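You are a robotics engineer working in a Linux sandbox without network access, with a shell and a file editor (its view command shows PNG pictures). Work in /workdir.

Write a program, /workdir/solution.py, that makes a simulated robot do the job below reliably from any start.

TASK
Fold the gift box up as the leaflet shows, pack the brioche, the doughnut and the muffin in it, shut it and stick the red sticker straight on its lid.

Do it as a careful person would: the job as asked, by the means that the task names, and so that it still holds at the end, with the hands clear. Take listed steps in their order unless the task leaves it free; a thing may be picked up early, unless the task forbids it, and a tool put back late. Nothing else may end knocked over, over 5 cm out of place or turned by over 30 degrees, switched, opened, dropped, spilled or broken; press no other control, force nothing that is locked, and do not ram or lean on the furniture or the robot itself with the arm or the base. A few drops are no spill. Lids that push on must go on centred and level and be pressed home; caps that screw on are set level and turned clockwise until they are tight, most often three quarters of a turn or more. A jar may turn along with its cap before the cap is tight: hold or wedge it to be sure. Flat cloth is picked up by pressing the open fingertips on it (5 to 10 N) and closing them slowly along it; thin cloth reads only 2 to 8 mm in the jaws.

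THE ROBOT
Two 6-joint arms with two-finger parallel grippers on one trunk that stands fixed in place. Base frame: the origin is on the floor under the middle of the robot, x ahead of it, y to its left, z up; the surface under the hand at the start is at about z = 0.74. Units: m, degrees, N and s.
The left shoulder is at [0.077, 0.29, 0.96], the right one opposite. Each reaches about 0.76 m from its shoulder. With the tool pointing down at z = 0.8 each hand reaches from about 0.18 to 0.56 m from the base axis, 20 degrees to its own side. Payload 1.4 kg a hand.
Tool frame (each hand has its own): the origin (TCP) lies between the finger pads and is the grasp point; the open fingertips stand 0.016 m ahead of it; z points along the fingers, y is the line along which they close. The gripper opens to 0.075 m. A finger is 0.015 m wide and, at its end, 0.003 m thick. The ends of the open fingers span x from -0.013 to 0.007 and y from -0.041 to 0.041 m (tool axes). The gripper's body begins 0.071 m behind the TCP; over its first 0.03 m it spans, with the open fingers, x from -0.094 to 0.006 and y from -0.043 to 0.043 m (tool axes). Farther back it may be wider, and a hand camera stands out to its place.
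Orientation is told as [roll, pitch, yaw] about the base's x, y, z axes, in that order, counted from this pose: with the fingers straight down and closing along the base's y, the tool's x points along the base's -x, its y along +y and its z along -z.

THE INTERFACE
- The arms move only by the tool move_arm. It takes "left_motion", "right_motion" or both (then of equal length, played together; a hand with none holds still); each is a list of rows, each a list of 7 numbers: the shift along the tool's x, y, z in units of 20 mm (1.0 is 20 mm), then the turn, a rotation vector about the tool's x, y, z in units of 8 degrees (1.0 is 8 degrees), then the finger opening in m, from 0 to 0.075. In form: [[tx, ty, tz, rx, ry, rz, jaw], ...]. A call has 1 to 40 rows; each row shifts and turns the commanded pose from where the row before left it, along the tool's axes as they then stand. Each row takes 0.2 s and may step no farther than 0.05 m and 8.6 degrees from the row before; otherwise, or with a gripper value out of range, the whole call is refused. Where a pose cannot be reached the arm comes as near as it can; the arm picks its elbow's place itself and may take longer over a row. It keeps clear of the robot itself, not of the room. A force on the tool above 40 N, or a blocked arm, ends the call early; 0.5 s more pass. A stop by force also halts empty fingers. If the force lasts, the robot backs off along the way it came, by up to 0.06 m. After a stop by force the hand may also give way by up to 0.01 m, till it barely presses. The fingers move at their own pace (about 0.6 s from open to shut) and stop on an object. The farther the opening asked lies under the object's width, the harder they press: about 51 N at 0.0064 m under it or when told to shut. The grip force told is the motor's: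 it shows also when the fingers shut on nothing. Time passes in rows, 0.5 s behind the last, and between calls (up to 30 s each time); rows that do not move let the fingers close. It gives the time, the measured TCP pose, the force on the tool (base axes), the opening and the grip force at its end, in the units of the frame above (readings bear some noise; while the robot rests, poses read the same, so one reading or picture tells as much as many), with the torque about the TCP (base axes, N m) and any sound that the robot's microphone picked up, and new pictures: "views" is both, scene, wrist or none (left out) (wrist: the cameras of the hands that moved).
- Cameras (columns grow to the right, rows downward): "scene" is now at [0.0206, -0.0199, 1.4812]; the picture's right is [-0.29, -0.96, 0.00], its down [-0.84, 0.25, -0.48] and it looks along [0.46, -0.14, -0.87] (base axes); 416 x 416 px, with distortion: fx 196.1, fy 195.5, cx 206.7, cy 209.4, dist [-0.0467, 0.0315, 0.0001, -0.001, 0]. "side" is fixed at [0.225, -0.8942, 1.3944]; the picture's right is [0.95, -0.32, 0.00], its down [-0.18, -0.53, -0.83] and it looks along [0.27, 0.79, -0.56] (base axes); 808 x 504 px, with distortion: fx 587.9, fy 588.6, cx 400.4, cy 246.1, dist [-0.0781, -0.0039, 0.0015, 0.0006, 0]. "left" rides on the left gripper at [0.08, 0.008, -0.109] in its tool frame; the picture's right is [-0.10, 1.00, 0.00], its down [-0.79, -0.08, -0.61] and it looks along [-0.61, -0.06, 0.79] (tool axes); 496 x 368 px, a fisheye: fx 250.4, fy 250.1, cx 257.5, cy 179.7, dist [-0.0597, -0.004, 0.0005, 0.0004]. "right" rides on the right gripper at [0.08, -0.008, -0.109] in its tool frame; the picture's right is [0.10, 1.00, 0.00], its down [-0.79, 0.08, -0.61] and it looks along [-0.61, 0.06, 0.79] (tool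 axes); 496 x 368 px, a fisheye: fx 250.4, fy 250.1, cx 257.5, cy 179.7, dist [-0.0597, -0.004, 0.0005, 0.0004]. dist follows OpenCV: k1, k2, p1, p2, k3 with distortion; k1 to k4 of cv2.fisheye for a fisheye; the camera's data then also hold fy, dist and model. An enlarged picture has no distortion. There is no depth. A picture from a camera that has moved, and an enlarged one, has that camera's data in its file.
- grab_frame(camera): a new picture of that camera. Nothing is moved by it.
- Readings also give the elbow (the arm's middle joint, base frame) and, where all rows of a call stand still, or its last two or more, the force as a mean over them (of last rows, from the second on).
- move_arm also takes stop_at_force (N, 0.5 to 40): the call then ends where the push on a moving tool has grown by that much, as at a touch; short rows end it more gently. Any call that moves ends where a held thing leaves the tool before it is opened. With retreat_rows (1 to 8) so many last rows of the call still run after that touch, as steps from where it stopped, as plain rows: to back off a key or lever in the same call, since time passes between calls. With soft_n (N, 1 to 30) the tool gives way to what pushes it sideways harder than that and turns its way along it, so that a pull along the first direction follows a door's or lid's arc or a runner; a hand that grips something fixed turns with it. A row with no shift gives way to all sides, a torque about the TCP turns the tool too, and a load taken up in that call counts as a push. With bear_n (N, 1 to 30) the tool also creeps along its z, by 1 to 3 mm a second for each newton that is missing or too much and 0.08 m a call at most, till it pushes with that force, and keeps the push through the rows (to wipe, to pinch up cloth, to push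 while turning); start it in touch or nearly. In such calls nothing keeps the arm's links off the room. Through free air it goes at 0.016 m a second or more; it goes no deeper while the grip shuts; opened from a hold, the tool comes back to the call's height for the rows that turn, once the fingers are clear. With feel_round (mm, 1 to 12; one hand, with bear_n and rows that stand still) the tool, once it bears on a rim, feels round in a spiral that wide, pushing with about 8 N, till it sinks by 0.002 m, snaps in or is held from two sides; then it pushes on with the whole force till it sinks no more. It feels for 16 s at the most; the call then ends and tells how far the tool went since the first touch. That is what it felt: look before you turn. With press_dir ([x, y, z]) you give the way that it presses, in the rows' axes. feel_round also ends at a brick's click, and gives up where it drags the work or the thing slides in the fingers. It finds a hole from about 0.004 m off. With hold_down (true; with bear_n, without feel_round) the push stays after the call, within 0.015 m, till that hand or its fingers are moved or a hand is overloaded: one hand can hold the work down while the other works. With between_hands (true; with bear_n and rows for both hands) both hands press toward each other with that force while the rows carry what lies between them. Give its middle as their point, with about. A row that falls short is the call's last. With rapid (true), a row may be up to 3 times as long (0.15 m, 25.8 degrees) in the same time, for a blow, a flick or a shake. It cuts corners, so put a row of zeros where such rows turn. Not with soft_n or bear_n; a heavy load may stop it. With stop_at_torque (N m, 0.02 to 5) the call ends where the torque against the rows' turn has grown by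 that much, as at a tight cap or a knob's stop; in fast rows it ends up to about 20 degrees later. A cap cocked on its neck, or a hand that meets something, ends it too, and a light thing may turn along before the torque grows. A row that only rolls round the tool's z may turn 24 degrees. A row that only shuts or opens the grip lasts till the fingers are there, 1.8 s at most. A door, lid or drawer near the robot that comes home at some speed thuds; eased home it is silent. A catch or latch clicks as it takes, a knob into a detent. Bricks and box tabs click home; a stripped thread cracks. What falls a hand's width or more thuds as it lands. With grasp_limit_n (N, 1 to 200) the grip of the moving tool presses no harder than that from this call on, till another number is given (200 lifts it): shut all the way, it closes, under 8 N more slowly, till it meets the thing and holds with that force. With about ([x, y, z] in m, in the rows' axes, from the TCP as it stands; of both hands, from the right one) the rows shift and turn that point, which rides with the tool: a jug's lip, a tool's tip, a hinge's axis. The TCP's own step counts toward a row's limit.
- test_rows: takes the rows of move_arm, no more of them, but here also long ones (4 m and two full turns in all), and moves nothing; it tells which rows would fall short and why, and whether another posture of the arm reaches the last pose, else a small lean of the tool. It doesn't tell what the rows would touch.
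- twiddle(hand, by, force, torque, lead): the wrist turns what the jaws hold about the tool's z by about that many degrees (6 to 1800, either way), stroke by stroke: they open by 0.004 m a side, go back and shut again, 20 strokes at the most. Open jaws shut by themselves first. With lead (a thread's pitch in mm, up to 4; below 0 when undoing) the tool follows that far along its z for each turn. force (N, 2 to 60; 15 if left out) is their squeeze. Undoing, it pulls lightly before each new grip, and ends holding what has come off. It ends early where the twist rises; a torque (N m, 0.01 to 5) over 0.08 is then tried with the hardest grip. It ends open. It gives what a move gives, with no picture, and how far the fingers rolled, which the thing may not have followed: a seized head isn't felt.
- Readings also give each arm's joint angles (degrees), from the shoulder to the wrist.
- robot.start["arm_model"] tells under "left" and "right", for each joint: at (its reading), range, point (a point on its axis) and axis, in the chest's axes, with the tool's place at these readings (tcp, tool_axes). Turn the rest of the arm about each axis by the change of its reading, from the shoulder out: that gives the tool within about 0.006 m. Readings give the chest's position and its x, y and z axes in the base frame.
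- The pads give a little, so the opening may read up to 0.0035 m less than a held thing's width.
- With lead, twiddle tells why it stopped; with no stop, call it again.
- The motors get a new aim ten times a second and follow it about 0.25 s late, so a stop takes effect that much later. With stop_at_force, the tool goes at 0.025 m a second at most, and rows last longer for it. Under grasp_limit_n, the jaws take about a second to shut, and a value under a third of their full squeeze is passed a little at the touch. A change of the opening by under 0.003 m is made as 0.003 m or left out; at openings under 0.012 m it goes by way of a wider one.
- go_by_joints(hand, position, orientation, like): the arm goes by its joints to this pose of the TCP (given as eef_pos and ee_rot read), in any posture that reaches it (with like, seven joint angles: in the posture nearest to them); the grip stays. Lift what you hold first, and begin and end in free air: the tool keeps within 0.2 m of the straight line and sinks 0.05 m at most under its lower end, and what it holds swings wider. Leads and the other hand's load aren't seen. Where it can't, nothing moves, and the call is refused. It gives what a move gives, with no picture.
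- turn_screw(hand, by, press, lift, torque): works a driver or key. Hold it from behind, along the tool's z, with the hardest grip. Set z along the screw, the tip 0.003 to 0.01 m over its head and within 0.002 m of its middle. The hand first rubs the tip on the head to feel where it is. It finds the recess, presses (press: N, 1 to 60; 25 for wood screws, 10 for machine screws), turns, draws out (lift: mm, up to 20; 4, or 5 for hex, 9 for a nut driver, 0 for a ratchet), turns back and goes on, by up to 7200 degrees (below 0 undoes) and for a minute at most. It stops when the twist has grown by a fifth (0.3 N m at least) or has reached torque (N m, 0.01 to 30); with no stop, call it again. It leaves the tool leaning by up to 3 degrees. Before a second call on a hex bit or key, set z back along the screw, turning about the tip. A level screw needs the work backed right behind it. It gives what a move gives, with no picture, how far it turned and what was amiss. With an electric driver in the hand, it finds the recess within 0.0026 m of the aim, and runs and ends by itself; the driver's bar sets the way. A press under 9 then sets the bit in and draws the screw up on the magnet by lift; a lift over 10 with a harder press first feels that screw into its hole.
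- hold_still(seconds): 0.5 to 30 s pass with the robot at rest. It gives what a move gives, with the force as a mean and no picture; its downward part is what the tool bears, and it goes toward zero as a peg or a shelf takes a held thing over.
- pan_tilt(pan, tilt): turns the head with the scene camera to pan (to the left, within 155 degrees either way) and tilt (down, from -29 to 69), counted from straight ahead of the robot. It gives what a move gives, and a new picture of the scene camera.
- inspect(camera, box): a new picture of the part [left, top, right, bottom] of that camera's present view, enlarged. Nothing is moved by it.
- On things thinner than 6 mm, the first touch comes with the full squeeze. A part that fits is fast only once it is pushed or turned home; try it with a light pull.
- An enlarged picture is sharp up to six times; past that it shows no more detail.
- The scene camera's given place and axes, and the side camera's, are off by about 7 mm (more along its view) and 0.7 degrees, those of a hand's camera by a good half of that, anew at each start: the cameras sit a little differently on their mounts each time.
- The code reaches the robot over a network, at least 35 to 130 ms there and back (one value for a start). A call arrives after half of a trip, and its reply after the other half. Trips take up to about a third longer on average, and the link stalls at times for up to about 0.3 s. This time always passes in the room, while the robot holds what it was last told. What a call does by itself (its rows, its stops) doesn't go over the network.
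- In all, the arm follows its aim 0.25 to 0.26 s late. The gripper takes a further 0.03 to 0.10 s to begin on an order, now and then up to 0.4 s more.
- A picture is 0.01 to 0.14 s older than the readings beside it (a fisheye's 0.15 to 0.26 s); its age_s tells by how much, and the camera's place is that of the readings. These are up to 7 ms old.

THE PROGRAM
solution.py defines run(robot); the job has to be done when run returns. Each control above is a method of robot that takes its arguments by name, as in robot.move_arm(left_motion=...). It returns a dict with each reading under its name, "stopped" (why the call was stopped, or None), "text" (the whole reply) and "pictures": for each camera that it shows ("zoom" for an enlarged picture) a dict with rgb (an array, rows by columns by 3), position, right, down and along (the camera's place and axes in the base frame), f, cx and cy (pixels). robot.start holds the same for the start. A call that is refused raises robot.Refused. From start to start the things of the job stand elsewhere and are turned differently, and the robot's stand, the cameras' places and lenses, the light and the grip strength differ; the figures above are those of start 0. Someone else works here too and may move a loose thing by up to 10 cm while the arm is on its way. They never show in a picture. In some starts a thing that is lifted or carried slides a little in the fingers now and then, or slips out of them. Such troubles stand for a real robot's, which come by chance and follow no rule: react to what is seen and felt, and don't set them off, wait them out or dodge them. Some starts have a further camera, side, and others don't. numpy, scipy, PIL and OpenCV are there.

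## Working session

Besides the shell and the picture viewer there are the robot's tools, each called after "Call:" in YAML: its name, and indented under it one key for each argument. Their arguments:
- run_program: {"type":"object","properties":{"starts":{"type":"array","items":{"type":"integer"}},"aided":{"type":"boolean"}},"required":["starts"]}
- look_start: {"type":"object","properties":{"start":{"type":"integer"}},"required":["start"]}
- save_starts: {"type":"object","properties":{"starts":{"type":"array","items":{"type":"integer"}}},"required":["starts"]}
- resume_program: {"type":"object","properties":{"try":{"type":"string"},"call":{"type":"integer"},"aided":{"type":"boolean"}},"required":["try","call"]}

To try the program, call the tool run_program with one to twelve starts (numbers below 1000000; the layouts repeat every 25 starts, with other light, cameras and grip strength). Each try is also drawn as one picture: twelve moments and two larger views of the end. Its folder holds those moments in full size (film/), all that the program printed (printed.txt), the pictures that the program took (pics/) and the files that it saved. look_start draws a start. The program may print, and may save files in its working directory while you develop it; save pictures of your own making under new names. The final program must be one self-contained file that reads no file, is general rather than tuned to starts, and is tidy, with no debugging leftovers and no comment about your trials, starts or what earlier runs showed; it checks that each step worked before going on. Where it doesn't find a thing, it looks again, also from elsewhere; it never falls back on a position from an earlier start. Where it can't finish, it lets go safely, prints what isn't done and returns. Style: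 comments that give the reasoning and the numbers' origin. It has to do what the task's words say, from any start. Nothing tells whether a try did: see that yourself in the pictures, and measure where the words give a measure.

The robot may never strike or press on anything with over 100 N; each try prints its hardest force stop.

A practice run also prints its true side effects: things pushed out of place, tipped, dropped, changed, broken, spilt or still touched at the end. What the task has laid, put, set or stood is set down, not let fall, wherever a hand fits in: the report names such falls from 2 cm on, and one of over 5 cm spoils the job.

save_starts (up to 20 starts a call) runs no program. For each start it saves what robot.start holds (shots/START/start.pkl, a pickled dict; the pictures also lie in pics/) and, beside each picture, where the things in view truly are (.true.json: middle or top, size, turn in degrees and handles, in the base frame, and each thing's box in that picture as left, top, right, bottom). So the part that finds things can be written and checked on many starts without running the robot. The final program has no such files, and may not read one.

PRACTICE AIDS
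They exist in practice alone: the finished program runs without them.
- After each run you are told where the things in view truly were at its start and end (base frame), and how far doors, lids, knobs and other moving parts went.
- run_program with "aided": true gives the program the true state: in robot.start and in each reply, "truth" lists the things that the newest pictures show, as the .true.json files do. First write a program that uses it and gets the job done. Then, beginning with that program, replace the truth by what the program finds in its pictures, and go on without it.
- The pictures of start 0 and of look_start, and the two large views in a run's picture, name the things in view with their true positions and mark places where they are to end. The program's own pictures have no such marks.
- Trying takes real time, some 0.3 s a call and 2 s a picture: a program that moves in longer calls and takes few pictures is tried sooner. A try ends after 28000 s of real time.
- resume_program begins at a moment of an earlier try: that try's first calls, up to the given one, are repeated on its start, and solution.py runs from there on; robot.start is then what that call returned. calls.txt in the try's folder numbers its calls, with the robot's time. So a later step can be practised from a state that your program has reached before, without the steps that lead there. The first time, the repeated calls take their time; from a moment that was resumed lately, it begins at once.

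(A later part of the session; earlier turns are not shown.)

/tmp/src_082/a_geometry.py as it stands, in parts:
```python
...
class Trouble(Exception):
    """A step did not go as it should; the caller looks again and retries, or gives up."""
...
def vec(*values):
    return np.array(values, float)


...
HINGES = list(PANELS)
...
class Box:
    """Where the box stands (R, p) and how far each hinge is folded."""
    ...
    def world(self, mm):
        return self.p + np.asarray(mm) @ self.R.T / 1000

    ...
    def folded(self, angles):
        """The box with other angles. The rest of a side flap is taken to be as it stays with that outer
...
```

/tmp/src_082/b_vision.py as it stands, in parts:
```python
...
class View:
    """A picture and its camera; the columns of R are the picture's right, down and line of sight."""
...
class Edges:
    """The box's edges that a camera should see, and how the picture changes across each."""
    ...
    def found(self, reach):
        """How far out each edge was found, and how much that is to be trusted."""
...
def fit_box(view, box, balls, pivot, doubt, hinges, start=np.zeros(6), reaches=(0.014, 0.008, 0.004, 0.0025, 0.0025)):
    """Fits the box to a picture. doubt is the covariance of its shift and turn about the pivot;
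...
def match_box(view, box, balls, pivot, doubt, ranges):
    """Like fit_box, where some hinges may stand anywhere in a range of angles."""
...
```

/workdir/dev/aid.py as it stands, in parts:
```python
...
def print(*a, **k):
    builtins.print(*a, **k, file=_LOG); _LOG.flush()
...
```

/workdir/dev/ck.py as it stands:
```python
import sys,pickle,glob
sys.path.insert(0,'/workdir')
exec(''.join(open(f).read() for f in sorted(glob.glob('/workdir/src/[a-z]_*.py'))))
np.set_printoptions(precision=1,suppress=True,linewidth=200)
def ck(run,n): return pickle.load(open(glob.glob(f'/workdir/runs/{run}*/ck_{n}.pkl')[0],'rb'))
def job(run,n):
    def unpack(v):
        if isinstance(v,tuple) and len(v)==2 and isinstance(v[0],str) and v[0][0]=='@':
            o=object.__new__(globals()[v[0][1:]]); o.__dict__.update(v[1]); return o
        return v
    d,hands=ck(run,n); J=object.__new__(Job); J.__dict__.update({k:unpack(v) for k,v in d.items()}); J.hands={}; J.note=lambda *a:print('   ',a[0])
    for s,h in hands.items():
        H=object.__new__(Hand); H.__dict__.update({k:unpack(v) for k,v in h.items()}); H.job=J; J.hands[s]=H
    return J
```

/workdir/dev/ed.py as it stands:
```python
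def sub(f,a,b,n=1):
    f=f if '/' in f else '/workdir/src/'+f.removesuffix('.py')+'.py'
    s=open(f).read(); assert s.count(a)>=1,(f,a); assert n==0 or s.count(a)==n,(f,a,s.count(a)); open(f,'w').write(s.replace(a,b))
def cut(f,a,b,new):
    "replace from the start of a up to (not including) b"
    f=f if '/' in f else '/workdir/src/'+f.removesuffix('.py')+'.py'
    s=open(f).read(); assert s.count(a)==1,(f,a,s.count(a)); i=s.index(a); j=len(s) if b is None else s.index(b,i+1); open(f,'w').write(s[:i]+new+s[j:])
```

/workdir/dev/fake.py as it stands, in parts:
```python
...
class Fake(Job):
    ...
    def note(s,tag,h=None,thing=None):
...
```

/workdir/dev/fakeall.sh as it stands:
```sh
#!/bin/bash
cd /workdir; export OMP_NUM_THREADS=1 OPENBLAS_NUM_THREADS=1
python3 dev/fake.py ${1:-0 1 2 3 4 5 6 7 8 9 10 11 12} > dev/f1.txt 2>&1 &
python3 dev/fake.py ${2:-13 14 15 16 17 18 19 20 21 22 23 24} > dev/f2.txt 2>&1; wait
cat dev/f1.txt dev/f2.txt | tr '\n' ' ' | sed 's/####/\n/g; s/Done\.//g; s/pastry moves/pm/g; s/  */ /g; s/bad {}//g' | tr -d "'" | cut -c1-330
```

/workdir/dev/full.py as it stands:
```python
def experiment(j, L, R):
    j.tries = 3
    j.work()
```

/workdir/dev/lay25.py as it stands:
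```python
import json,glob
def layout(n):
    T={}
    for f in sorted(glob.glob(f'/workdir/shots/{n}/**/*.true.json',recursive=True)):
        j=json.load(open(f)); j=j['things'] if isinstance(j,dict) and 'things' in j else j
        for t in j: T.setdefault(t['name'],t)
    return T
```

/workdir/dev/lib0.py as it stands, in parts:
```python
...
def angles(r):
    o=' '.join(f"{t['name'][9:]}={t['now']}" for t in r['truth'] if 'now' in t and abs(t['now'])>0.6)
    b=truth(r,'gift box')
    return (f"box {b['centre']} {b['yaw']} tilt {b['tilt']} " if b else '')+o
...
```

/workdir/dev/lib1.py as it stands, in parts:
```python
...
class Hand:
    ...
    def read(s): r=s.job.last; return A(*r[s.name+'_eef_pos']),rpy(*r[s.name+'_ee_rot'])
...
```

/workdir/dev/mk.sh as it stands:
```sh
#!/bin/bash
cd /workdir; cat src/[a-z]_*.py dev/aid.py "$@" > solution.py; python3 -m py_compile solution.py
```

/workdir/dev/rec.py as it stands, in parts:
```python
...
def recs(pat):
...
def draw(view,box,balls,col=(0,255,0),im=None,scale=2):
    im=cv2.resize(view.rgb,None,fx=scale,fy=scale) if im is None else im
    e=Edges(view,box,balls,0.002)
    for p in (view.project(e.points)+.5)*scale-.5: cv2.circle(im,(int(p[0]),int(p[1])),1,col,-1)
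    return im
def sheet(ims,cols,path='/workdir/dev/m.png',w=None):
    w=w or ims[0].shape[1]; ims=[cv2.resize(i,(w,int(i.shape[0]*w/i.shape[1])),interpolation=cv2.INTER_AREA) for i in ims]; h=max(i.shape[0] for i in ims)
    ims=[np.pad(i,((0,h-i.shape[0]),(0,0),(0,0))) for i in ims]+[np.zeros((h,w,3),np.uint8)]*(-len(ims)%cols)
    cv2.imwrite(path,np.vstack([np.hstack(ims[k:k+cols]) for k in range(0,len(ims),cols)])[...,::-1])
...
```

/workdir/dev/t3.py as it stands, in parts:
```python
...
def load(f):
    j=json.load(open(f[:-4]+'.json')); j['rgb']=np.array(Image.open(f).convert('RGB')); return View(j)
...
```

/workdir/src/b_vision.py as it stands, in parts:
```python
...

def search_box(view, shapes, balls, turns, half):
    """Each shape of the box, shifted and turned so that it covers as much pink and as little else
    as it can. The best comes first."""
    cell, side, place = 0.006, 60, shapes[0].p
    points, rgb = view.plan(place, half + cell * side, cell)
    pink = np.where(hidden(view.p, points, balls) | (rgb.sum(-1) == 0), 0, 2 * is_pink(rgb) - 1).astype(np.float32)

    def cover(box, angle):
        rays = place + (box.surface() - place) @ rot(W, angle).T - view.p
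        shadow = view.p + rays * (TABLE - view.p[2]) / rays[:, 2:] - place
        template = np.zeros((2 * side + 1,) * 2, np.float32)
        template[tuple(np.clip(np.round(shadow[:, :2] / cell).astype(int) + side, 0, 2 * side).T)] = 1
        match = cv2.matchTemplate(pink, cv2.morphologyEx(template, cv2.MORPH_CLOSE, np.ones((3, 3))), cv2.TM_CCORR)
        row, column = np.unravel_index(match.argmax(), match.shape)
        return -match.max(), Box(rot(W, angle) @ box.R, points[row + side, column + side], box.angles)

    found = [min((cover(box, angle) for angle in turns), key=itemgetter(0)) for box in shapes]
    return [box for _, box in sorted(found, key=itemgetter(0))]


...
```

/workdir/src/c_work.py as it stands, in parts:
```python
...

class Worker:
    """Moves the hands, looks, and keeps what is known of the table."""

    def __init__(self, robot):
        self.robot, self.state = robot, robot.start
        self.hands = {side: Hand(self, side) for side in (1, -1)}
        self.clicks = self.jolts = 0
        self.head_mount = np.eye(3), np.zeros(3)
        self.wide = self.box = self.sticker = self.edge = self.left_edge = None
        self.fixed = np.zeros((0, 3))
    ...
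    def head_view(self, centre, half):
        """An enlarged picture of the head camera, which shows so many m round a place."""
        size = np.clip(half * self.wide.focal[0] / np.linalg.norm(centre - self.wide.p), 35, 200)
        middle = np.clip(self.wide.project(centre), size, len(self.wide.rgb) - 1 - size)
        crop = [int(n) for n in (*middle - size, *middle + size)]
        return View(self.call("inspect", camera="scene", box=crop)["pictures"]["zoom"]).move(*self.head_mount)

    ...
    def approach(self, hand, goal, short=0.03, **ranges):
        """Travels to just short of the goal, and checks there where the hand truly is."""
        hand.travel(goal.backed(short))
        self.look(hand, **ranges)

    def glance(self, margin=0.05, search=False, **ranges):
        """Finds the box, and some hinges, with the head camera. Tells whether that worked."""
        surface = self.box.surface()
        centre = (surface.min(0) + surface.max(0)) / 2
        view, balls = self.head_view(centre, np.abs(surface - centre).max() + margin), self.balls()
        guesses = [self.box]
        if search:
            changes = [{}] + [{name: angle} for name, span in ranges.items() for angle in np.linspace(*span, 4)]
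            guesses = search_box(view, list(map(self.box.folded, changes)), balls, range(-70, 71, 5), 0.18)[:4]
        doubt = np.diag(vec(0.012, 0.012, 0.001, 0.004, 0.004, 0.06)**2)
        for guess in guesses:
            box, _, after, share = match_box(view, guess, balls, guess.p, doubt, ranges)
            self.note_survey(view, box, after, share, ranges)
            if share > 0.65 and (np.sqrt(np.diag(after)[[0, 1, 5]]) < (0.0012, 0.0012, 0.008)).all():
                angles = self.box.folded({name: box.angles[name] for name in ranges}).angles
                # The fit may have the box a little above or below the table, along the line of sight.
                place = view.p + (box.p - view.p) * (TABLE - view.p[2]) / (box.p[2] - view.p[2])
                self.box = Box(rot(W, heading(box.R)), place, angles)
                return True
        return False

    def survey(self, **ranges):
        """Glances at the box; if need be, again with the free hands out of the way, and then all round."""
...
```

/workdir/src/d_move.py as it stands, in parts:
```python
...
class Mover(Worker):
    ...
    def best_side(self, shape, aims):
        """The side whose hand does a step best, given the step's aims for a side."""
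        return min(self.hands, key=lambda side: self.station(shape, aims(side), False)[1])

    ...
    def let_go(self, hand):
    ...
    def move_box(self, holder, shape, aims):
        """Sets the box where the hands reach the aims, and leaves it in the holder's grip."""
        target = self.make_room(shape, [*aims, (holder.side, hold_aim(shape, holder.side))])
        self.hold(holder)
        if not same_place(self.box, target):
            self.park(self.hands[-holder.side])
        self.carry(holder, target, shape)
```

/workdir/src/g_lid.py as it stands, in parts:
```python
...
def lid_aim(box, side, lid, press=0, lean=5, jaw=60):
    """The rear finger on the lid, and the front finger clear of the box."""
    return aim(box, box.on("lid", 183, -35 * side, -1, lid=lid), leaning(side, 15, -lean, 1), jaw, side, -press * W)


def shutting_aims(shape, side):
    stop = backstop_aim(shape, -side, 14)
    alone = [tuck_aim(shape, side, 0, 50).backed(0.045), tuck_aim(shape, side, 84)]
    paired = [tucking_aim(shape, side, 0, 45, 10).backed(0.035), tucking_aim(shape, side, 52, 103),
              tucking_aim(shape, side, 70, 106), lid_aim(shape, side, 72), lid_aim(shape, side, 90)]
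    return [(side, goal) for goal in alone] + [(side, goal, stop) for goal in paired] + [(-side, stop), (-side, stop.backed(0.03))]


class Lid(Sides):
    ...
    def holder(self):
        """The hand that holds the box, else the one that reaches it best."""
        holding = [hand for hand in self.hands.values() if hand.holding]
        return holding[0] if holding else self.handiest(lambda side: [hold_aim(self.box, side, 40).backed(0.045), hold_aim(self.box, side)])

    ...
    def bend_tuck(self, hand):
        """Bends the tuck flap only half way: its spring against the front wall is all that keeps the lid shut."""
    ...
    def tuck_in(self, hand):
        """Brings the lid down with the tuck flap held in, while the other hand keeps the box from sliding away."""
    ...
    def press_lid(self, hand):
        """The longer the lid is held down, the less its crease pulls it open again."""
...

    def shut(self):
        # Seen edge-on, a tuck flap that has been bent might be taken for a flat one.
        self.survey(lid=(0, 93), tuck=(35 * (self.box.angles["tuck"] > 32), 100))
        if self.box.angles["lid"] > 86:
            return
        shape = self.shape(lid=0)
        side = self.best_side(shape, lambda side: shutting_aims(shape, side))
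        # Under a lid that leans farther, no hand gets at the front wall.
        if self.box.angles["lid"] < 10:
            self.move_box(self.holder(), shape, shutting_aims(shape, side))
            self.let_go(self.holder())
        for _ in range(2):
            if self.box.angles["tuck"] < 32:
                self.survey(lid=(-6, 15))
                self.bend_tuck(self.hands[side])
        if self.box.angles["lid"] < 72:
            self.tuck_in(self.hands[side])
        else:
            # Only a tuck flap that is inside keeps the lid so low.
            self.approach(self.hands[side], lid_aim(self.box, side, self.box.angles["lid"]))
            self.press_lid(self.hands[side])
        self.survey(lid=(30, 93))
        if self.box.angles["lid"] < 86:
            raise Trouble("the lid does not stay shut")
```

```bash
cd /workdir && sed -n '1,/^def match_box/p' src/b_vision.py | head -190; cat > /tmp/a.py <<'E'
exec(open('/workdir/dev/rec.py').read())
ims=[]
for r in recs('075_start17'):
    if r['kind']=='scene' and r['count'] in (608,642):
        v=r['view']; ims.append(draw(v,r['box'],r['balls'],scale=1))
sheet(ims,2,w=600)
E
python3 /tmp/a.py
```

```text
# ---------------------------------------------------------------- pictures

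class View:
    """A picture and its camera; the columns of R are the picture's right, down and line of sight."""

    def __init__(self, picture):
        self.data, self.rgb = picture, picture["rgb"]
        self.p = vec(*picture["position"])
        self.R = np.stack([picture["right"], picture["down"], picture["along"]], 1).astype(float)
        self.focal = vec(picture["f"], picture.get("fy", picture["f"]))
        self.centre = vec(picture["cx"], picture["cy"])

    def move(self, R, t):
        self.p, self.R = R @ self.p + t, R @ self.R
        return self

    def project(self, points):
        d = (points - self.p) @ self.R
        flat, k = d[..., :2] / np.maximum(d[..., 2:], 1e-3), self.data.get("dist")
        if k is not None:
            r = np.linalg.norm(flat, axis=-1, keepdims=True) + 1e-9
            if self.data["model"] == "fisheye":
                angle = np.arctan(r)
                flat = flat * angle * np.polyval([*k[::-1], 1], angle**2) / r
            else:
                # The two tangential terms are under half a pixel and are left out.
                flat = flat * np.polyval([k[4], k[1], k[0], 1], r**2)
        return flat * self.focal + self.centre

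    def rays(self, pixels):
        """Directions through pixels of an enlarged picture, which has no distortion."""
        flat = (np.asarray(pixels, float) - self.centre) / self.focal
        return unit(np.concatenate([flat, np.ones_like(flat[..., :1])], -1) @ self.R.T)

    def on_level(self, pixels, z):
        rays = self.rays(pixels)
        return self.p + rays * (z - self.p[2]) / rays[..., 2:]

    def colours(self, points, image):
        pixels = self.project(points).astype(np.float32).reshape(len(points), -1, 2)
        found = cv2.remap(image, pixels[..., 0], pixels[..., 1], cv2.INTER_LINEAR)
        return found.reshape(points.shape[:-1] + image.shape[2:])

    def plan(self, centre, half, cell):
        """The picture laid out on the level plane through centre: a grid of points, and their colours."""
        steps = np.arange(-round(half / cell), round(half / cell) + 1) * cell
        points = centre + steps[:, None, None] * U + steps[:, None] * V
        return points, self.colours(points, self.rgb).astype(np.float32)


def is_pink(rgb):
    """Pink has more red than green, and, unlike wood or pastry, about as much blue as green."""
    r, g, b = np.moveaxis(rgb.astype(np.float32), -1, 0)
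    tone = (r - g) / (r + g + 20)
    return (tone > 0.045) & (tone < 0.33) & (b > 0.82 * g)


def is_green(rgb):
    r, g, b = np.moveaxis(rgb, -1, 0)
    return (g > 1.12 * r) & (g > 1.05 * b)


def outline_samples():
    """Points every 4 mm along all panels' outlines: owner, place, direction and outward normal."""
    rows = []
    for owner, (_, _, outline) in enumerate(PANELS.values()):
        corners = np.c_[outline, np.zeros(len(outline))] / 1000
        following = np.roll(corners, -1, 0)
        up = unit(np.cross(corners, following).sum(0))
        for a, b in zip(corners, following):
            count = int(np.linalg.norm(b - a) / 0.004 + 0.3)
            rows += [(owner, a + (b - a) * (k + 0.5) / count, unit(b - a), np.cross(unit(b - a), up))
                     for k in range(count)]
    return [np.array(column) for column in zip(*rows)]


def carried_by(hinge):
    """Which panels move when this hinge turns."""
    def hangs_on(name):
        return name is not None and (name == hinge or hangs_on(PANELS[name][0]))
    return np.array([hangs_on(name) for name in PANELS])


OWNER, EDGE_AT, EDGE_ALONG, EDGE_OUT = outline_samples()
CARRIED = {hinge: carried_by(hinge) for hinge in HINGES}


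def placed_frames(box):
    frames = panel_frames(box.angles).values()
    return np.array([box.R @ R for R, _ in frames]), np.array([box.p + box.R @ t for _, t in frames])


def first_panel(frames, eye, rays):
    """The panel that each ray meets first, or -1."""
    nearest, who = np.full(len(rays), np.inf), np.full(len(rays), -1)
    for index, (R, t, mask) in enumerate(zip(*frames, MASKS.values())):
        origin, d = (eye - t) @ R, rays @ R
        along = -origin[2] / np.where(np.abs(d[:, 2]) < 1e-9, 1e-9, d[:, 2])
        cell = np.clip(np.round((origin[:2] + along[:, None] * d[:, :2]) * 2000 + 550), 0, 1099).astype(int)
        hit = mask[cell[:, 0], cell[:, 1]] & (along > 0) & (along < nearest)
        nearest[hit], who[hit] = along[hit], index
    return who


def hidden(eye, points, balls):
    """Whether one of the balls, or the plate under the robot's shoulders, hides each point from the eye."""
    centres, radii = balls
    rays, offsets = unit(points - eye), centres - eye
    along = rays @ offsets.T
    miss = np.sum(offsets**2, 1) - along**2
    by_ball = (miss < radii**2) & (along > 0.05) & (along < np.linalg.norm(points - eye, axis=-1)[..., None])
    by_plate = (eye[2] > PLATE_TOP) & (eye[0] + rays[..., 0] * (PLATE_TOP - eye[2]) / rays[..., 2] < PLATE_FRONT + 0.012)
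    return by_ball.any(-1) | by_plate & (points[..., 2] < PLATE_TOP)


class Edges:
    """The box's edges that a camera should see, and how the picture changes across each."""

    def __init__(self, view, box, balls, reach, only=None):
        Rs, ts = frames = placed_frames(box)
        index = np.arange(len(OWNER)) if only is None else np.flatnonzero(only[OWNER])
        R = Rs[OWNER[index]]
        points = np.einsum("nij,nj->ni", R, EDGE_AT[index]) + ts[OWNER[index]]
        sight = unit(points - view.p)
        across = unit(np.cross(sight, np.einsum("nij,nj->ni", R, EDGE_ALONG[index])) + 1e-12)
        facing = np.einsum("nij,nj,ni->n", R, EDGE_OUT[index], across)
        across *= np.sign(facing)[:, None]
        behind = first_panel(frames, view.p, points + 0.003 * across - view.p)
        seen = first_panel(frames, view.p, points - 0.0012 * across - view.p) == OWNER[index]
        # Two panels that lie nearly parallel are lit alike and show no edge between them.
        seen &= (behind < 0) | (np.abs(np.sum(Rs[behind][:, :, 2] * R[:, :, 2], 1)) < 0.97)
        pixel = view.project(points)
        seen &= (pixel > 4).all(1) & (pixel < np.array(view.rgb.shape[1::-1]) - 4).all(1)
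        seen &= (np.abs(facing) > 0.15) & ~hidden(view.p, points, balls)
        self.index, self.points, self.across = index[seen], points[seen], across[seen]
        self.outline = behind[seen] < 0
        # The card is 1.5 mm thick, so its outline stands out from its middle plane.
        self.proud = 0.00075 * np.abs(np.sum(R[seen][:, :, 2] * self.across, 1))
        self.offsets = np.linspace(-1, 1, 61) * (reach + 0.004)
        self.strength = np.zeros((seen.sum(), 61))
        if seen.any():
            self.measure(view, reach)

    def measure(self, view, reach):
        if not hasattr(view, "smooth"):
            view.smooth = cv2.GaussianBlur(view.rgb.astype(np.float32), (0, 0), 0.8)
        line = self.points[:, None] + (self.proud[:, None] + self.offsets)[..., None] * self.across[:, None]
        rgb = view.colours(line, view.smooth)
        pixel = np.median(np.linalg.norm(self.points - view.p, axis=1)) / view.focal[0]
        gap = int(np.clip(np.ceil(max(0.001, 1.8 * pixel) / (self.offsets[1] - self.offsets[0])), 1, 12))
        inside, outside = rgb[:, :-2 * gap], rgb[:, 2 * gap:]
        red = (inside[..., 0] - inside[..., 1]) - (outside[..., 0] - outside[..., 1])
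        against_room = np.where(is_pink(outside), 0, np.maximum(red, 0) / (inside[..., 0] + 10))
        shade = np.abs(np.log((inside.sum(-1) + 10) / (outside.sum(-1) + 10)))
        against_card = np.where(is_pink(outside), np.maximum(shade - 0.02, 0), 0)
        step = np.where(self.outline[:, None], against_room, against_card) * is_pink(inside)
        self.strength[:, gap:-gap] = step
        self.strength[:, np.abs(self.offsets) > reach + 0.002] = 0
        self.gap = gap

    def found(self, reach):
        """How far out each edge was found, and how much that is to be trusted."""
        best = (np.sqrt(self.strength) * np.exp(-0.5 * (self.offsets / reach)**2)).argmax(1)[:, None]
        window = np.clip(best + np.arange(-2 * self.gap, 2 * self.gap + 1), 0, 60)
        strength = np.take_along_axis(self.strength, window, 1)
        weight = np.maximum(strength - 0.5 * strength.max(1, keepdims=True), 0)
        offset = (weight * self.offsets[window]).sum(1) / (weight.sum(1) + 1e-9)
        return offset, np.minimum(strength.max(1) / 0.08, 1)


def fit_box(view, box, balls, pivot, doubt, hinges, start=np.zeros(6), reaches=(0.014, 0.008, 0.004, 0.0025, 0.0025)):
    """Fits the box to a picture. doubt is the covariance of its shift and turn about the pivot;
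    hinges gives the spread of each angle in degrees. Returns the box, the shift and turn, the
    covariance of all that was fitted, and the share of the edges that were found in place."""
    names = list(hinges)
    prior = np.zeros((6 + len(names),) * 2)
    prior[:6, :6] = np.linalg.inv(doubt)
    prior[6:, 6:] = np.diag(1 / np.radians([hinges[name] for name in names])**2)

    def changed(x):
        angles = {name: box.angles[name] + np.degrees(change) for name, change in zip(names, x[6:])}
        return Box(turn(x[3:6]) @ box.R, pivot + x[:3] + turn(x[3:6]) @ (box.p - pivot), {**box.angles, **angles})

    x = np.r_[start, np.zeros(len(names))]
    fitted = changed(x)
    for reach in reaches:
        edges = Edges(view, fitted, balls, reach)
        if len(edges.index) < 12:
```

View /workdir/dev/m.png

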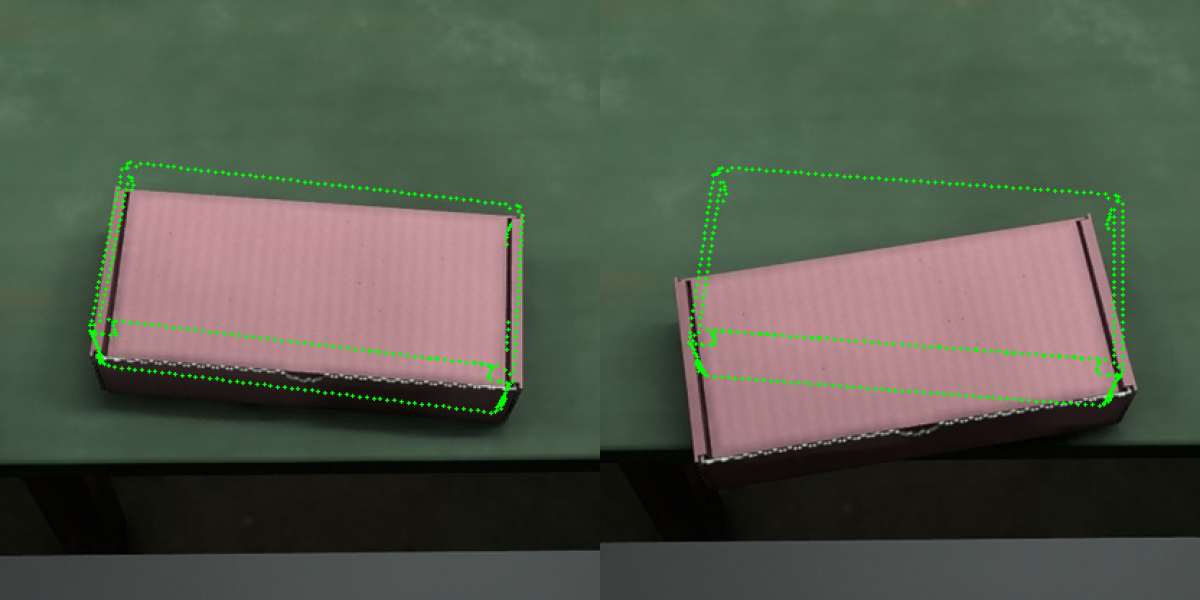

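```bash
cd /workdir && sed -n '190,240p' src/b_vision.py; cat > /tmp/a.py <<'E'
exec(open('/workdir/dev/rec.py').read())
out=[]
for pat in ('068','069','07'):
  for r in recs(pat):
    if r['kind']=='scene' and 'lid' in r['ranges'] and r['ranges']['lid'][1]>80 and r['tbox']:
        out.append({k:r[k] for k in r if k!='view'}|{'view':None}); out[-1]['data']={**r['data'],'rgb':None}
        print(r['run'],r['count'],round(r['true']['lid']),round(r['true']['tuck']),round(r['box'].angles['lid']),r['ranges'])
pickle.dump([{**o,'box':(o['box'].R,o['box'].p,o['box'].angles)} for o in out],open('/tmp/lids.pkl','wb'))
E
python3 /tmp/a.py
```

```text
        if len(edges.index) < 12:
            return box, np.zeros(6), np.linalg.inv(prior), 0
        offset, trust = edges.found(reach)
        target = edges.points + offset[:, None] * edges.across
        owner = OWNER[edges.index]
        for _ in range(4):
            Rs, ts = placed_frames(fitted)
            points = np.einsum("nij,nj->ni", Rs[owner], EDGE_AT[edges.index]) + ts[owner]
            miss = np.sum((points - target) * edges.across, 1)
            columns = [edges.across, np.cross(points - pivot, edges.across)]
            for name in names:
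                k, (axis, at) = list(PANELS).index(name), PANELS[name][1]
                spin = Rs[k] @ np.cross(np.eye(3)[axis], W) * np.sign(at)
                motion = np.cross(spin, points - ts[k] - Rs[k][:, axis] * at / 1000)
                columns.append((np.sum(motion * edges.across, 1) * CARRIED[name][owner])[:, None])
            J = np.hstack(columns)
            # Neighbouring samples share their errors, hence 1.5 mm each though an edge is found to 0.3 mm.
            weight = trust / (1 + (miss / max(0.0008, reach / 4))**2) / 0.0015**2
            # Edges within the outline are easily mistaken for each other or for shadows.
            weight *= np.where(edges.outline, 1, 0.15)
            information = prior + J.T @ (J * weight[:, None])
            x -= np.linalg.solve(information, J.T @ (weight * miss) + prior @ x)
            fitted = changed(x)
    share = np.mean(((trust > 0.3) & (np.abs(miss) < 0.0015))[edges.outline]) if edges.outline.any() else 0
    return fitted, x[:6], np.linalg.inv(information), share


def scan_hinge(view, box, balls, name, low, high):
    """The box with the angle at which the edges that hang on this hinge match the picture best."""
    axis, at = PANELS[name][1]

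    def score(trial):
        edges = Edges(view, trial, balls, 0.008, CARRIED[name])
        here, inside, outside = (np.minimum(edges.strength[:, np.abs(edges.offsets - shift) < 0.003].max(1) / 0.08, 1)
                                 for shift in (0, -0.007, 0.007))
        # An edge counts by what it has over its surroundings, and less near the crease, where it hardly moves.
        lever = np.minimum(np.abs(EDGE_AT[edges.index, axis] - at / 1000) / 0.02, 1)
        # An ear's lower edge lies along the edge of the side flap, and would be found even with no ear there.
        lever *= np.abs(EDGE_AT[edges.index, 0]) > 0.06 * ("ear" in name)
        return lever @ (here - (inside + outside) / 2 - 0.15) - abs(trial.angles[name] - box.angles[name]) / 15

    return max((box.folded({name: angle}) for angle in np.arange(low, high + 1, 3.0)), key=score)


def match_box(view, box, balls, pivot, doubt, ranges):
    """Like fit_box, where some hinges may stand anywhere in a range of angles."""
    spreads = {name: 10 if name in ranges else 0.5 if name == "base" else 2 for name in HINGES}
    best = fit_box(view, box, balls, pivot, doubt, spreads)
    # If that fails, the fit starts anew from far out along each main axis of the doubt.
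    scale = vec(1, 1, 1, 0.15, 0.15, 0.15)
    values, axes = np.linalg.eigh(doubt * np.outer(scale, scale))
068_start18 550 0 0 1 {'lid': (0, 93), 'tuck': (0, 100)}
068_start18 604 91 89 90 {'lid': (30, 93)}
068_start18 648 92 88 93 {'lid': (60, 93)}
069_start0 665 -1 -1 3 {'lid': (0, 93), 'tuck': (0, 100)}
069_start0 724 91 89 90 {'lid': (30, 93)}
069_start0 766 91 88 93 {'lid': (60, 93)}
069_start10 567 0 0 2 {'lid': (0, 93), 'tuck': (0, 100)}
069_start10 628 91 89 90 {'lid': (30, 93)}
069_start10 672 92 88 95 {'lid': (60, 93)}
069_start14 466 0 -1 5 {'lid': (0, 93), 'tuck': (0, 100)}
069_start14 493 1 -1 11 {'lid': (0, 93), 'tuck': (0, 100)}
069_start14 553 53 61 90 {'lid': (30, 93)}
069_start14 562 53 61 32 {'lid': (0, 93), 'tuck': (0, 100)}
069_start14 595 54 61 90 {'lid': (30, 93)}
069_start16 446 -1 -1 3 {'lid': (0, 93), 'tuck': (0, 100)}
069_start16 493 19 46 0 {'lid': (0, 93), 'tuck': (0, 100)}
069_start16 494 19 46 0 {'lid': (0, 93), 'tuck': (0, 100)}
069_start16 495 19 46 0 {'lid': (0, 93), 'tuck': (0, 100)}
069_start16 495 19 46 0 {'lid': (0, 93), 'tuck': (0, 100)}
069_start16 495 19 46 0 {'lid': (0, 93), 'tuck': (0, 100)}
069_start16 495 19 46 0 {'lid': (0, 93), 'tuck': (0, 100)}
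069_start16 504 19 46 0 {'lid': (0, 93), 'tuck': (0, 100)}
069_start16 505 19 46 0 {'lid': (0, 93), 'tuck': (0, 100)}
069_start16 506 19 46 0 {'lid': (0, 93), 'tuck': (0, 100)}
069_start16 506 19 46 0 {'lid': (0, 93), 'tuck': (0, 100)}
069_start16 506 19 46 0 {'lid': (0, 93), 'tuck': (0, 100)}
069_start21 449 0 0 3 {'lid': (0, 93), 'tuck': (0, 100)}
069_start21 503 91 89 90 {'lid': (30, 93)}
069_start21 542 91 88 93 {'lid': (60, 93)}
069_start4 535 -1 -1 2 {'lid': (0, 93), 'tuck': (0, 100)}
069_start4 586 20 45 4 {'lid': (0, 93), 'tuck': (0, 100)}
069_start4 605 20 45 6 {'lid': (0, 93), 'tuck': (0, 100)}
069_start4 637 52 59 90 {'lid': (30, 93)}
072_start16 457 -1 -1 1 {'lid': (0, 93), 'tuck': (0, 100)}
072_start16 513 53 60 90 {'lid': (30, 93)}
072_start16 516 53 60 52 {'lid': (0, 93), 'tuck': (35, 100)}
072_start16 546 54 59 90 {'lid': (30, 93)}
072_start16 549 54 59 30 {'lid': (0, 93), 'tuck': (35, 100)}
072_start16 581 54 61 90 {'lid': (30, 93)}
072_start2 635 -1 0 4 {'lid': (0, 93), 'tuck': (0, 100)}
072_start2 692 91 89 90 {'lid': (30, 93)}
072_start2 798 92 88 93 {'lid': (0, 93), 'tuck': (35, 100)}
072_start9 692 -1 -1 2 {'lid': (0, 93), 'tuck': (0, 100)}
072_start9 750 49 62 90 {'lid': (30, 93)}
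072_start9 753 49 62 49 {'lid': (0, 93), 'tuck': (35, 100)}
072_start9 787 86 93 90 {'lid': (30, 93)}
072_start9 881 81 97 88 {'lid': (0, 93), 'tuck': (35, 100)}
072_start9 882 81 97 88 {'lid': (0, 93), 'tuck': (35, 100)}
072_start9 883 81 97 88 {'lid': (0, 93), 'tuck': (35, 100)}
072_start9 890 83 95 90 {'lid': (30, 93)}
075_start11 614 -1 -1 5 {'lid': (0, 93), 'tuck': (0, 100)}
075_start11 640 -1 47 2 {'lid': (0, 93), 'tuck': (np.int64(35), 100)}
075_start11 694 54 46 90 {'lid': (0, 93), 'tuck': (35, 100)}
075_start11 724 55 44 90 {'lid': (30, 93)}
075_start17 552 0 1 2 {'lid': (0, 93), 'tuck': (0, 100)}
075_start17 608 91 89 90 {'lid': (30, 93)}
075_start17 611 91 89 32 {'lid': (0, 93), 'tuck': (35, 100)}
075_start17 642 91 89 90 {'lid': (30, 93)}
075_start17 700 91 88 99 {'lid': (0, 93), 'tuck': (35, 100)}
075_start22 597 -1 -1 2 {'lid': (0, 93), 'tuck': (0, 100)}
075_start22 655 91 89 90 {'lid': (30, 93)}
075_start22 700 91 88 93 {'lid': (0, 93), 'tuck': (35, 100)}
075_start22 731 91 88 90 {'lid': (30, 93)}
075_start3 675 -1 -1 3 {'lid': (0, 93), 'tuck': (0, 100)}
075_start3 729 91 89 90 {'lid': (30, 93)}
075_start3 804 92 88 94 {'lid': (0, 93), 'tuck': (35, 100)}
```

```bash
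cd /workdir && cat > /tmp/a.py <<'E'
exec(open('/workdir/dev/rec.py').read())
for r in pickle.load(open('/tmp/lids.pkl','rb')):
    if r['true']['lid']<40: continue
    r['data']['rgb']=cv2.imdecode(np.frombuffer(r['data']['png'],np.uint8),1); v=View(r['data']); v.p,v.R=r['p'],r['R']; box=Box(*r['box'])
    doubt=np.diag(vec(0.012,0.012,0.001,0.004,0.004,0.06)**2); s=''
    for lid,tuck in ((90,88),(53,55)):
        b=box.folded(dict(lid=lid,tuck=tuck))
        f=match_box(v,b,r['balls'],b.p,doubt,{})
        spreads={name:10 if name in('lid','tuck') else 0.5 if name=='base' else 2 for name in HINGES}
        f=fit_box(v,b,r['balls'],b.p,doubt,spreads,f[1])
        e=Edges(v,f[0],r['balls'],0.0025); off,trust=e.found(0.0025); inner=~e.outline
        s+=f" | {f[0].angles['lid']:.0f} {f[0].angles['tuck']:.0f} sh {f[3]:.2f} inner {np.mean((trust>.3)[inner]&(abs(off[inner])<.002)):.2f}"
    print(r['run'],r['count'],round(r['true']['lid']),round(r['true']['tuck']),s)
E
python3 /tmp/a.py
```

```text
068_start18 604 91 89  | 93 88 sh 0.96 inner 0.80 | 48 50 sh 0.86 inner 0.49
068_start18 648 92 88  | 95 88 sh 0.93 inner 0.76 | 49 50 sh 0.82 inner 0.50
069_start0 724 91 89  | 93 88 sh 0.94 inner 0.80 | 49 52 sh 0.87 inner 0.50
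069_start0 766 91 88  | 94 88 sh 0.94 inner 0.79 | 50 53 sh 0.86 inner 0.50
069_start10 628 91 89  | 95 88 sh 0.92 inner 0.81 | 50 49 sh 0.85 inner 0.47
069_start10 672 92 88  | 96 88 sh 0.91 inner 0.82 | 50 54 sh 0.84 inner 0.50
069_start14 553 53 61  | 86 85 sh 0.78 inner 0.33 | 52 56 sh 0.74 inner 0.71
069_start14 562 53 61  | 85 85 sh 0.78 inner 0.30 | 52 57 sh 0.72 inner 0.69
069_start14 595 54 61  | 86 85 sh 0.80 inner 0.36 | 53 57 sh 0.74 inner 0.70
069_start21 503 91 89  | 94 88 sh 0.90 inner 0.75 | 51 51 sh 0.84 inner 0.48
069_start21 542 91 88  | 94 88 sh 0.89 inner 0.75 | 51 53 sh 0.83 inner 0.48
069_start4 637 52 59  | 85 86 sh 0.95 inner 0.34 | 53 57 sh 0.89 inner 0.78
072_start16 513 53 60  | 90 88 sh 0.89 inner 0.27 | 52 54 sh 0.86 inner 0.69
072_start16 516 53 60  | 89 88 sh 0.91 inner 0.29 | 52 54 sh 0.87 inner 0.70
072_start16 546 54 59  | 94 88 sh 0.88 inner 0.20 | 54 54 sh 0.89 inner 0.73
072_start16 549 54 59  | 95 88 sh 0.88 inner 0.22 | 54 54 sh 0.89 inner 0.83
072_start16 581 54 61  | 93 88 sh 0.88 inner 0.27 | 54 54 sh 0.89 inner 0.70
072_start2 692 91 89  | 94 88 sh 0.90 inner 0.68 | 49 49 sh 0.81 inner 0.46
072_start2 798 92 88  | 93 88 sh 0.96 inner 0.78 | 57 96 sh 0.86 inner 0.50
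072_start9 750 49 62  | 98 88 sh 0.88 inner 0.61 | 49 57 sh 0.94 inner 0.89
072_start9 753 49 62  | 97 88 sh 0.88 inner 0.62 | 49 57 sh 0.93 inner 0.89
072_start9 787 86 93  | 88 86 sh 0.98 inner 0.87 | 46 50 sh 0.81 inner 0.49
072_start9 881 81 97  | 84 87 sh 0.43 inner 0.49 | 45 54 sh 0.39 inner 0.25
072_start9 882 81 97  | 85 87 sh 0.43 inner 0.49 | 51 54 sh 0.40 inner 0.22
072_start9 883 81 97  | 85 87 sh 0.43 inner 0.53 | 50 55 sh 0.40 inner 0.20
072_start9 890 83 95  | 87 87 sh 0.97 inner 0.78 | 45 51 sh 0.77 inner 0.47
075_start11 694 54 46  | 91 88 sh 0.90 inner 0.23 | 55 47 sh 0.91 inner 0.82
075_start11 724 55 44  | 94 88 sh 0.73 inner 0.20 | 57 49 sh 0.92 inner 0.68
075_start17 608 91 89  | 96 88 sh 0.86 inner 0.75 | 49 51 sh 0.77 inner 0.48
075_start17 611 91 89  | 96 88 sh 0.87 inner 0.82 | 49 49 sh 0.78 inner 0.48
075_start17 642 91 89  | 99 88 sh 0.92 inner 0.67 | 46 52 sh 0.82 inner 0.49
075_start17 700 91 88  | 96 88 sh 0.87 inner 0.75 | 50 54 sh 0.78 inner 0.48
075_start22 655 91 89  | 93 88 sh 0.89 inner 0.81 | 50 50 sh 0.82 inner 0.48
075_start22 700 91 88  | 94 88 sh 0.89 inner 0.75 | 51 50 sh 0.82 inner 0.50
075_start22 731 91 88  | 95 88 sh 0.96 inner 0.84 | 49 76 sh 0.85 inner 0.52
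075_start3 729 91 89  | 95 88 sh 0.65 inner 0.71 | 47 46 sh 0.58 inner 0.49
075_start3 804 92 88  | 96 88 sh 0.95 inner 0.78 | 49 58 sh 0.84 inner 0.54
```

```bash
cd /workdir && cat > /tmp/e.py <<'E'
exec(open('/workdir/dev/ed.py').read())
sub('b_vision','''def search_box(''','''def inner_share(view, box, balls):
    """The share of the edges within the box's outline that are found in place."""
    edges = Edges(view, box, balls, 0.0025)
    offset, trust = edges.found(0.0025)
    return np.sum((trust > 0.3) & (np.abs(offset) < 0.002) & ~edges.outline) / (np.sum(~edges.outline) + 1)


def search_box(''')
sub('c_work','''        doubt = np.diag(vec(0.012, 0.012, 0.001, 0.004, 0.004, 0.06)**2)
        for guess in guesses:
            box, _, after, share = match_box(view, guess, balls, guess.p, doubt, ranges)
''','''        for guess in guesses:
            box, _, after, share = match_box(view, guess, balls, guess.p, BOX_DOUBT, ranges)
''')
sub('c_work','''class Worker:
''','''# The variances of the box's place and turn before a look at it: it may have slid, but stays on the table.
BOX_DOUBT = np.diag(vec(0.012, 0.012, 0.001, 0.004, 0.004, 0.06)**2)


class Worker:
''')
cut('g_lid','    def shut(self):',None,'''    def find_lid(self, **ranges):
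        """From above, a lid that has sprung half open has the outline of a shut one. The edges within tell them apart."""
        self.survey(**ranges)
        box = self.box
        if box.angles["lid"] > 15:
            view, balls = self.head_view(box.world((0, 0, 50)), 0.17), self.balls()
            spreads = {**dict.fromkeys(HINGES, 2), "base": 0.5, "lid": 10, "tuck": 10}
            guesses = box, box.folded({"lid": 90, "tuck": 88}), box.folded({"lid": 53, "tuck": 55})
            fits = [fit_box(view, guess, balls, box.p, BOX_DOUBT, spreads)[0] for guess in guesses]
            best = max(fits, key=lambda fit: inner_share(view, fit, balls))
            box.angles.update(lid=min(best.angles["lid"], 91), tuck=best.angles["tuck"])
            self.note(f"lid {best.angles['lid']:.0f} tuck {best.angles['tuck']:.0f}", self.hands[1])

    def shut(self):
        # Seen edge-on, a tuck flap that has been bent might be taken for a flat one.
        self.find_lid(lid=(0, 93), tuck=(35 * (self.box.angles["tuck"] > 32), 100))
        if self.box.angles["lid"] > 89:
            return
        shape = self.shape(lid=0)
        hand = self.hands[self.best_side(shape, lambda side: shutting_aims(shape, side))]
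        # Under a lid that leans farther, no hand gets at the front wall.
        if self.box.angles["lid"] < 10:
            self.move_box(self.holder(), shape, shutting_aims(shape, hand.side))
            self.let_go(self.holder())
        for _ in range(2):
            if self.box.angles["tuck"] < 32:
                self.survey(lid=(-6, 15))
                self.bend_tuck(hand)
        if self.box.angles["lid"] < 72:
            self.tuck_in(hand)
            self.find_lid(lid=(30, 93))
        for _ in range(2):
            # Only a tuck flap that is inside keeps the lid so low.
            if 72 <= self.box.angles["lid"] <= 89:
                self.approach(hand, lid_aim(self.box, hand.side, self.box.angles["lid"]))
                self.press_lid(hand)
                self.find_lid(lid=(30, 93))
        if self.box.angles["lid"] < 86:
            raise Trouble("the lid does not stay shut")
''')
E
python3 /tmp/e.py && time dev/fakeall.sh "11 8" "0 23"
```

```text
 layout 11 Traceback (most recent call last): File "/workdir/dev/fake.py", line 72, in <module> try: J.work() ~~~~~~^^ File "<string>", line 2482, in work File "<string>", line 2326, in shut File "<string>", line 2304, in find_lid File "<string>", line 475, in fit_box File "<string>", line 412, in __init__ AttributeError: NoneTy
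 layout 0 Traceback (most recent call last): File "/workdir/dev/fake.py", line 72, in <module> try: J.work() ~~~~~~^^ File "<string>", line 2482, in work File "<string>", line 2326, in shut File "<string>", line 2304, in find_lid File "<string>", line 475, in fit_box File "<string>", line 412, in __init__ AttributeError: NoneTyp
real	0m41.528s
user	1m20.059s
sys	0m1.390s
```

```bash
cd /workdir && cat dev/fake.py | cut -c1-220
```

```text
"""kinematic dry run: python3 dev/fake.py layout..."""
exec(open('/workdir/dev/ck.py').read()); exec(open('/workdir/dev/lay25.py').read())
import time,traceback
class FakeRobot:
    class Refused(Exception): pass
    def __init__(s):
        s.pose={1:(vec(.31,.12,.955),np.diag([-1.,1,-1])),-1:(vec(.29,-.16,1.02),np.diag([-1.,1,-1]))}; s.jaw={1:.075,-1:.075}; s.clock=0; s.start=s.reply(); s.worst={}
    def reply(s):
        r={'text':'','stopped':None,'clock':s.clock}
        for k,n in ((1,'left'),(-1,'right')):
            p,R=s.pose[k]; r[n+'_eef_pos']=list(p); r[n+'_ee_rot']=list(Rotation.from_matrix(R@np.diag([-1,1,-1])).as_euler('xyz',degrees=True))
            r[n+'_joint angles']=list(np.insert(joints(k,p,R),2,0)); r[n+'_gripper_width']=max(s.jaw[k],.0015); r[n+'_contact_force']=[0,0,0]
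        return r
    def hold_still(s,seconds): s.clock+=seconds; return s.reply()
    def move_arm(s,left_motion=None,right_motion=None,**k):
        rows={k:m for k,m in ((1,left_motion),(-1,right_motion)) if m}
        for i in range(len(next(iter(rows.values())))):
            for k,m in rows.items():
                p,R=s.pose[k]; r=np.array(m[i]); assert np.linalg.norm(r[:3])*.02<=.05 and np.linalg.norm(r[3:6])*8<=8.6 and 0<=r[6]<=.075,r
                s.pose[k]=(p+R@r[:3]*.02,R@turn(np.radians(r[3:6]*8))); s.jaw[k]=r[6]
            s.clock+=.2
            for k in rows: s.job.watch(k)
        s.clock+=.6; return s.reply()
class Fake(Job):
    def __init__(s,n):
        s.T=layout(n); r=FakeRobot(); r.job=s; super().__init__(r); s.world={k:vec(*s.T[k]['centre'][:2],TABLE+.024) for k in PASTRIES}; s.bad={}; s.t0=time.time()
    def watch(s,k):
        h=s.hands[k]
        if s.box is None or h.goal.wrench.any(): return
        q=joints(k,*s.robot.pose[k]); c,r=arm_balls(-k,joints(-k,*s.robot.pose[-k]),s.robot.jaw[-k]); jaw=s.robot.jaw[k]
        for name,g in (('things',Room(s.obstacles()).clearance(k,q,jaw)),('arm',Room(np.zeros((1,3)),(c,r)).clearance(k,q,jaw)+.005),('plate',off_plate(k,q,jaw)[0])):
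            if g<0:
                f=[f.name for f in traceback.extract_stack() if f.name not in('move','send','call','move_arm','watch','<module>','work','approach','settle')]; key=(name,h.name[0],*f[-2:]); s.bad[key]=min(s.bad.get(key,0)
    def note(s,tag,h=None,thing=None):
        if tag.startswith(('station','taken','hold ','spots','carried')) and s.verbose: print('   ',tag)
        if tag.startswith('station'): s.costs.append((s.done,tag.split('cost')[1].split()[0]))
        if tag.startswith('taken'): s.carried=thing; s.moves+=1
        if tag=='put': s.world[s.carried]=vec(*h.pose()[0][:2],TABLE+.024)
        if tag=='rolled': s.box.angles['front']+=22
        if tag=='squeezed': s.clicks+=2
        if tag=='dabbed': s.dabbed=1
        if tag=='slid': s.slides+=1
    def note_step(s,done,what,attempt):
        s.done=done
        if s.verbose: print(f'== {what} {attempt} {s.robot.clock:.0f}s cpu {time.time()-s.t0:.0f}')
        if attempt: raise KeyboardInterrupt
    def note_trouble(s): print('   at',' < '.join(f.name for f in traceback.extract_tb(sys.exc_info()[2])[:0:-1]))
    def note_map(s,*a): pass
    def note_pastry(s,*a): pass
    def look(s,hand,**k): pass
    def calibrate(s,hand): hand.calibrated=True
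    def glance(s,*a,**k): s.box=Box(s.box.R,s.box.p,s.box.angles); return True
    def head_view(s,*a): return None
    def hand_view(s,*a): return None
    def spot_sticker(s,hand,frame,*a): return frame
    def find_blank(s): b=s.T['gift box']; s.box=Box(rot(W,b['yaw']+90),vec(*b['centre'][:2],TABLE))
    def find_sticker(s): t=s.T['red sticker']; s.sticker=Box(rot(W,t['yaw']+90),vec(*t['centre']))
    def call(s,name,**k):
        if name=='pan_tilt': return {'pictures':{'scene':None}}
        return super().call(name,**k)
View=lambda p:None
def map_table(view):
    e=J.T['brioche']['centre'][0]-.095; l=J.T['brioche']['centre'][1]+.105
    foot=np.array([(e+.46,y,TABLE) for y in np.arange(-.2,.17,.015)])
    return e,l,(foot[:,None]+np.arange(0,.26,.02)[:,None]*vec(.5,0,1)).reshape(-1,3)
def map_clutter(*a): return np.vstack([np.mgrid[J.edge+.13:.8:.02,0:1,0:.17:.02].reshape(3,-1).T+vec(0,J.left_edge-.983,TABLE),np.mgrid[J.edge+.03:.8:.02,0:1,0:.17:.02].reshape(3,-1).T+vec(0,J.left_edge-1.06,TABLE)])
def find_pastry(view,name,near,half,*a): return J.world[name].copy(),1
def fit_sticker(view,frame,*a): return frame,J.dabbed
for n in sys.argv[1:]:
    if n=='v': continue
    J=Fake(int(n)); J.verbose='v' in sys.argv; J.costs=[]; J.moves=J.slides=J.dabbed=0; print('#### layout',n)
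    try: J.work()
    except KeyboardInterrupt: pass
    print(f'  {J.robot.clock:.0f}s cpu {time.time()-J.t0:.0f} pastry moves {J.moves} slides {J.slides} costs',' '.join(f'{a}:{b}' for a,b in J.costs)); print('  bad',J.bad,flush=True)
```

```bash
cd /workdir && sed -i 's/^    def head_view(s,\*a): return None/&\n    def find_lid(s,**k): pass/' dev/fake.py && time dev/fakeall.sh "11 8 15" "0 23 24"
```

```text
 layout 11 640s cpu 49 pm 3 slides 2 costs 1:5.9 1:0.0 2:5.5 2:0.1 3:6.4 3:6.5 3:1.2 3:1.2 3:5.5 3:0.6 3:9.1 3:3.9 4:5.2 4:5.2 5:0.5 5:0.0 6:10.3 7:2.8 bad {(things, r, label, take_sticker): -3, (arm, r, label, place_sticker): 0} 
 layout 8 673s cpu 66 pm 3 slides 4 costs 1:4.9 1:0.1 2:7.5 2:4.5 2:0.0 3:5.7 3:8.8 3:3.6 3:3.6 3:4.4 3:4.5 3:11.0 3:2.4 4:5.1 4:5.1 5:4.2 5:0.4 6:7.1 7:4.7 7:0.0 bad {(things, r, label, take_sticker): -1, (arm, r, label, place_sticker): -5} 
 layout 15 674s cpu 48 pm 4 slides 3 costs 1:4.5 1:0.0 2:6.3 2:0.0 3:7.3 3:3.3 3:20.1 3:7.3 3:5.4 3:8.3 3:1.9 3:1.9 4:4.9 4:4.9 5:0.5 5:0.9 6:11.6 7:5.6 7:0.1 bad {(things, l, build_side, roll_side): 0, (things, r, label, take_sticker): -1} 
 layout 0 651s cpu 49 pm 4 slides 2 costs 1:6.2 1:0.0 2:5.5 2:0.0 3:6.0 3:0.3 3:16.5 3:6.5 3:8.2 3:2.4 3:1.9 3:1.9 4:4.5 4:4.5 5:2.0 5:2.0 6:12.3 7:2.3 bad {(things, r, label, take_sticker): -1, (arm, r, label, place_sticker): -5} 
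 layout 23 795s cpu 68 pm 8 slides 4 costs 1:8.3 2:13.2 2:7.8 2:5.6 2:0.0 3:4.6 3:8.2 3:2.6 3:2.6 3:5.3 3:0.3 3:9.0 3:3.9 4:4.2 5:0.0 5:5.2 6:6.3 7:4.7 7:0.0 bad {(things, r, bend_back, grasp_front): 0, (things, r, pinch, grip): 0, (things, r, raise_back, bend_back): -2, (things, r, label, take_sticker): -1, (arm, r, label, plac
 layout 24 755s cpu 40 pm 7 slides 2 costs 1:9.1 1:4.3 2:6.6 2:0.0 3:7.9 3:0.3 3:0.3 3:0.3 3:6.4 3:5.4 3:5.3 3:5.3 4:4.4 4:4.4 5:0.0 5:0.0 6:20.9 7:1.5 bad {(things, r, label, take_sticker): -3, (arm, r, label, place_sticker): -2} 
real	2m43.417s
user	5m14.835s
sys	0m3.257s
```

```bash
cd /workdir && dev/mk.sh dev/full.py && cp -r src /tmp/src_084
```

```text
(no output)
```

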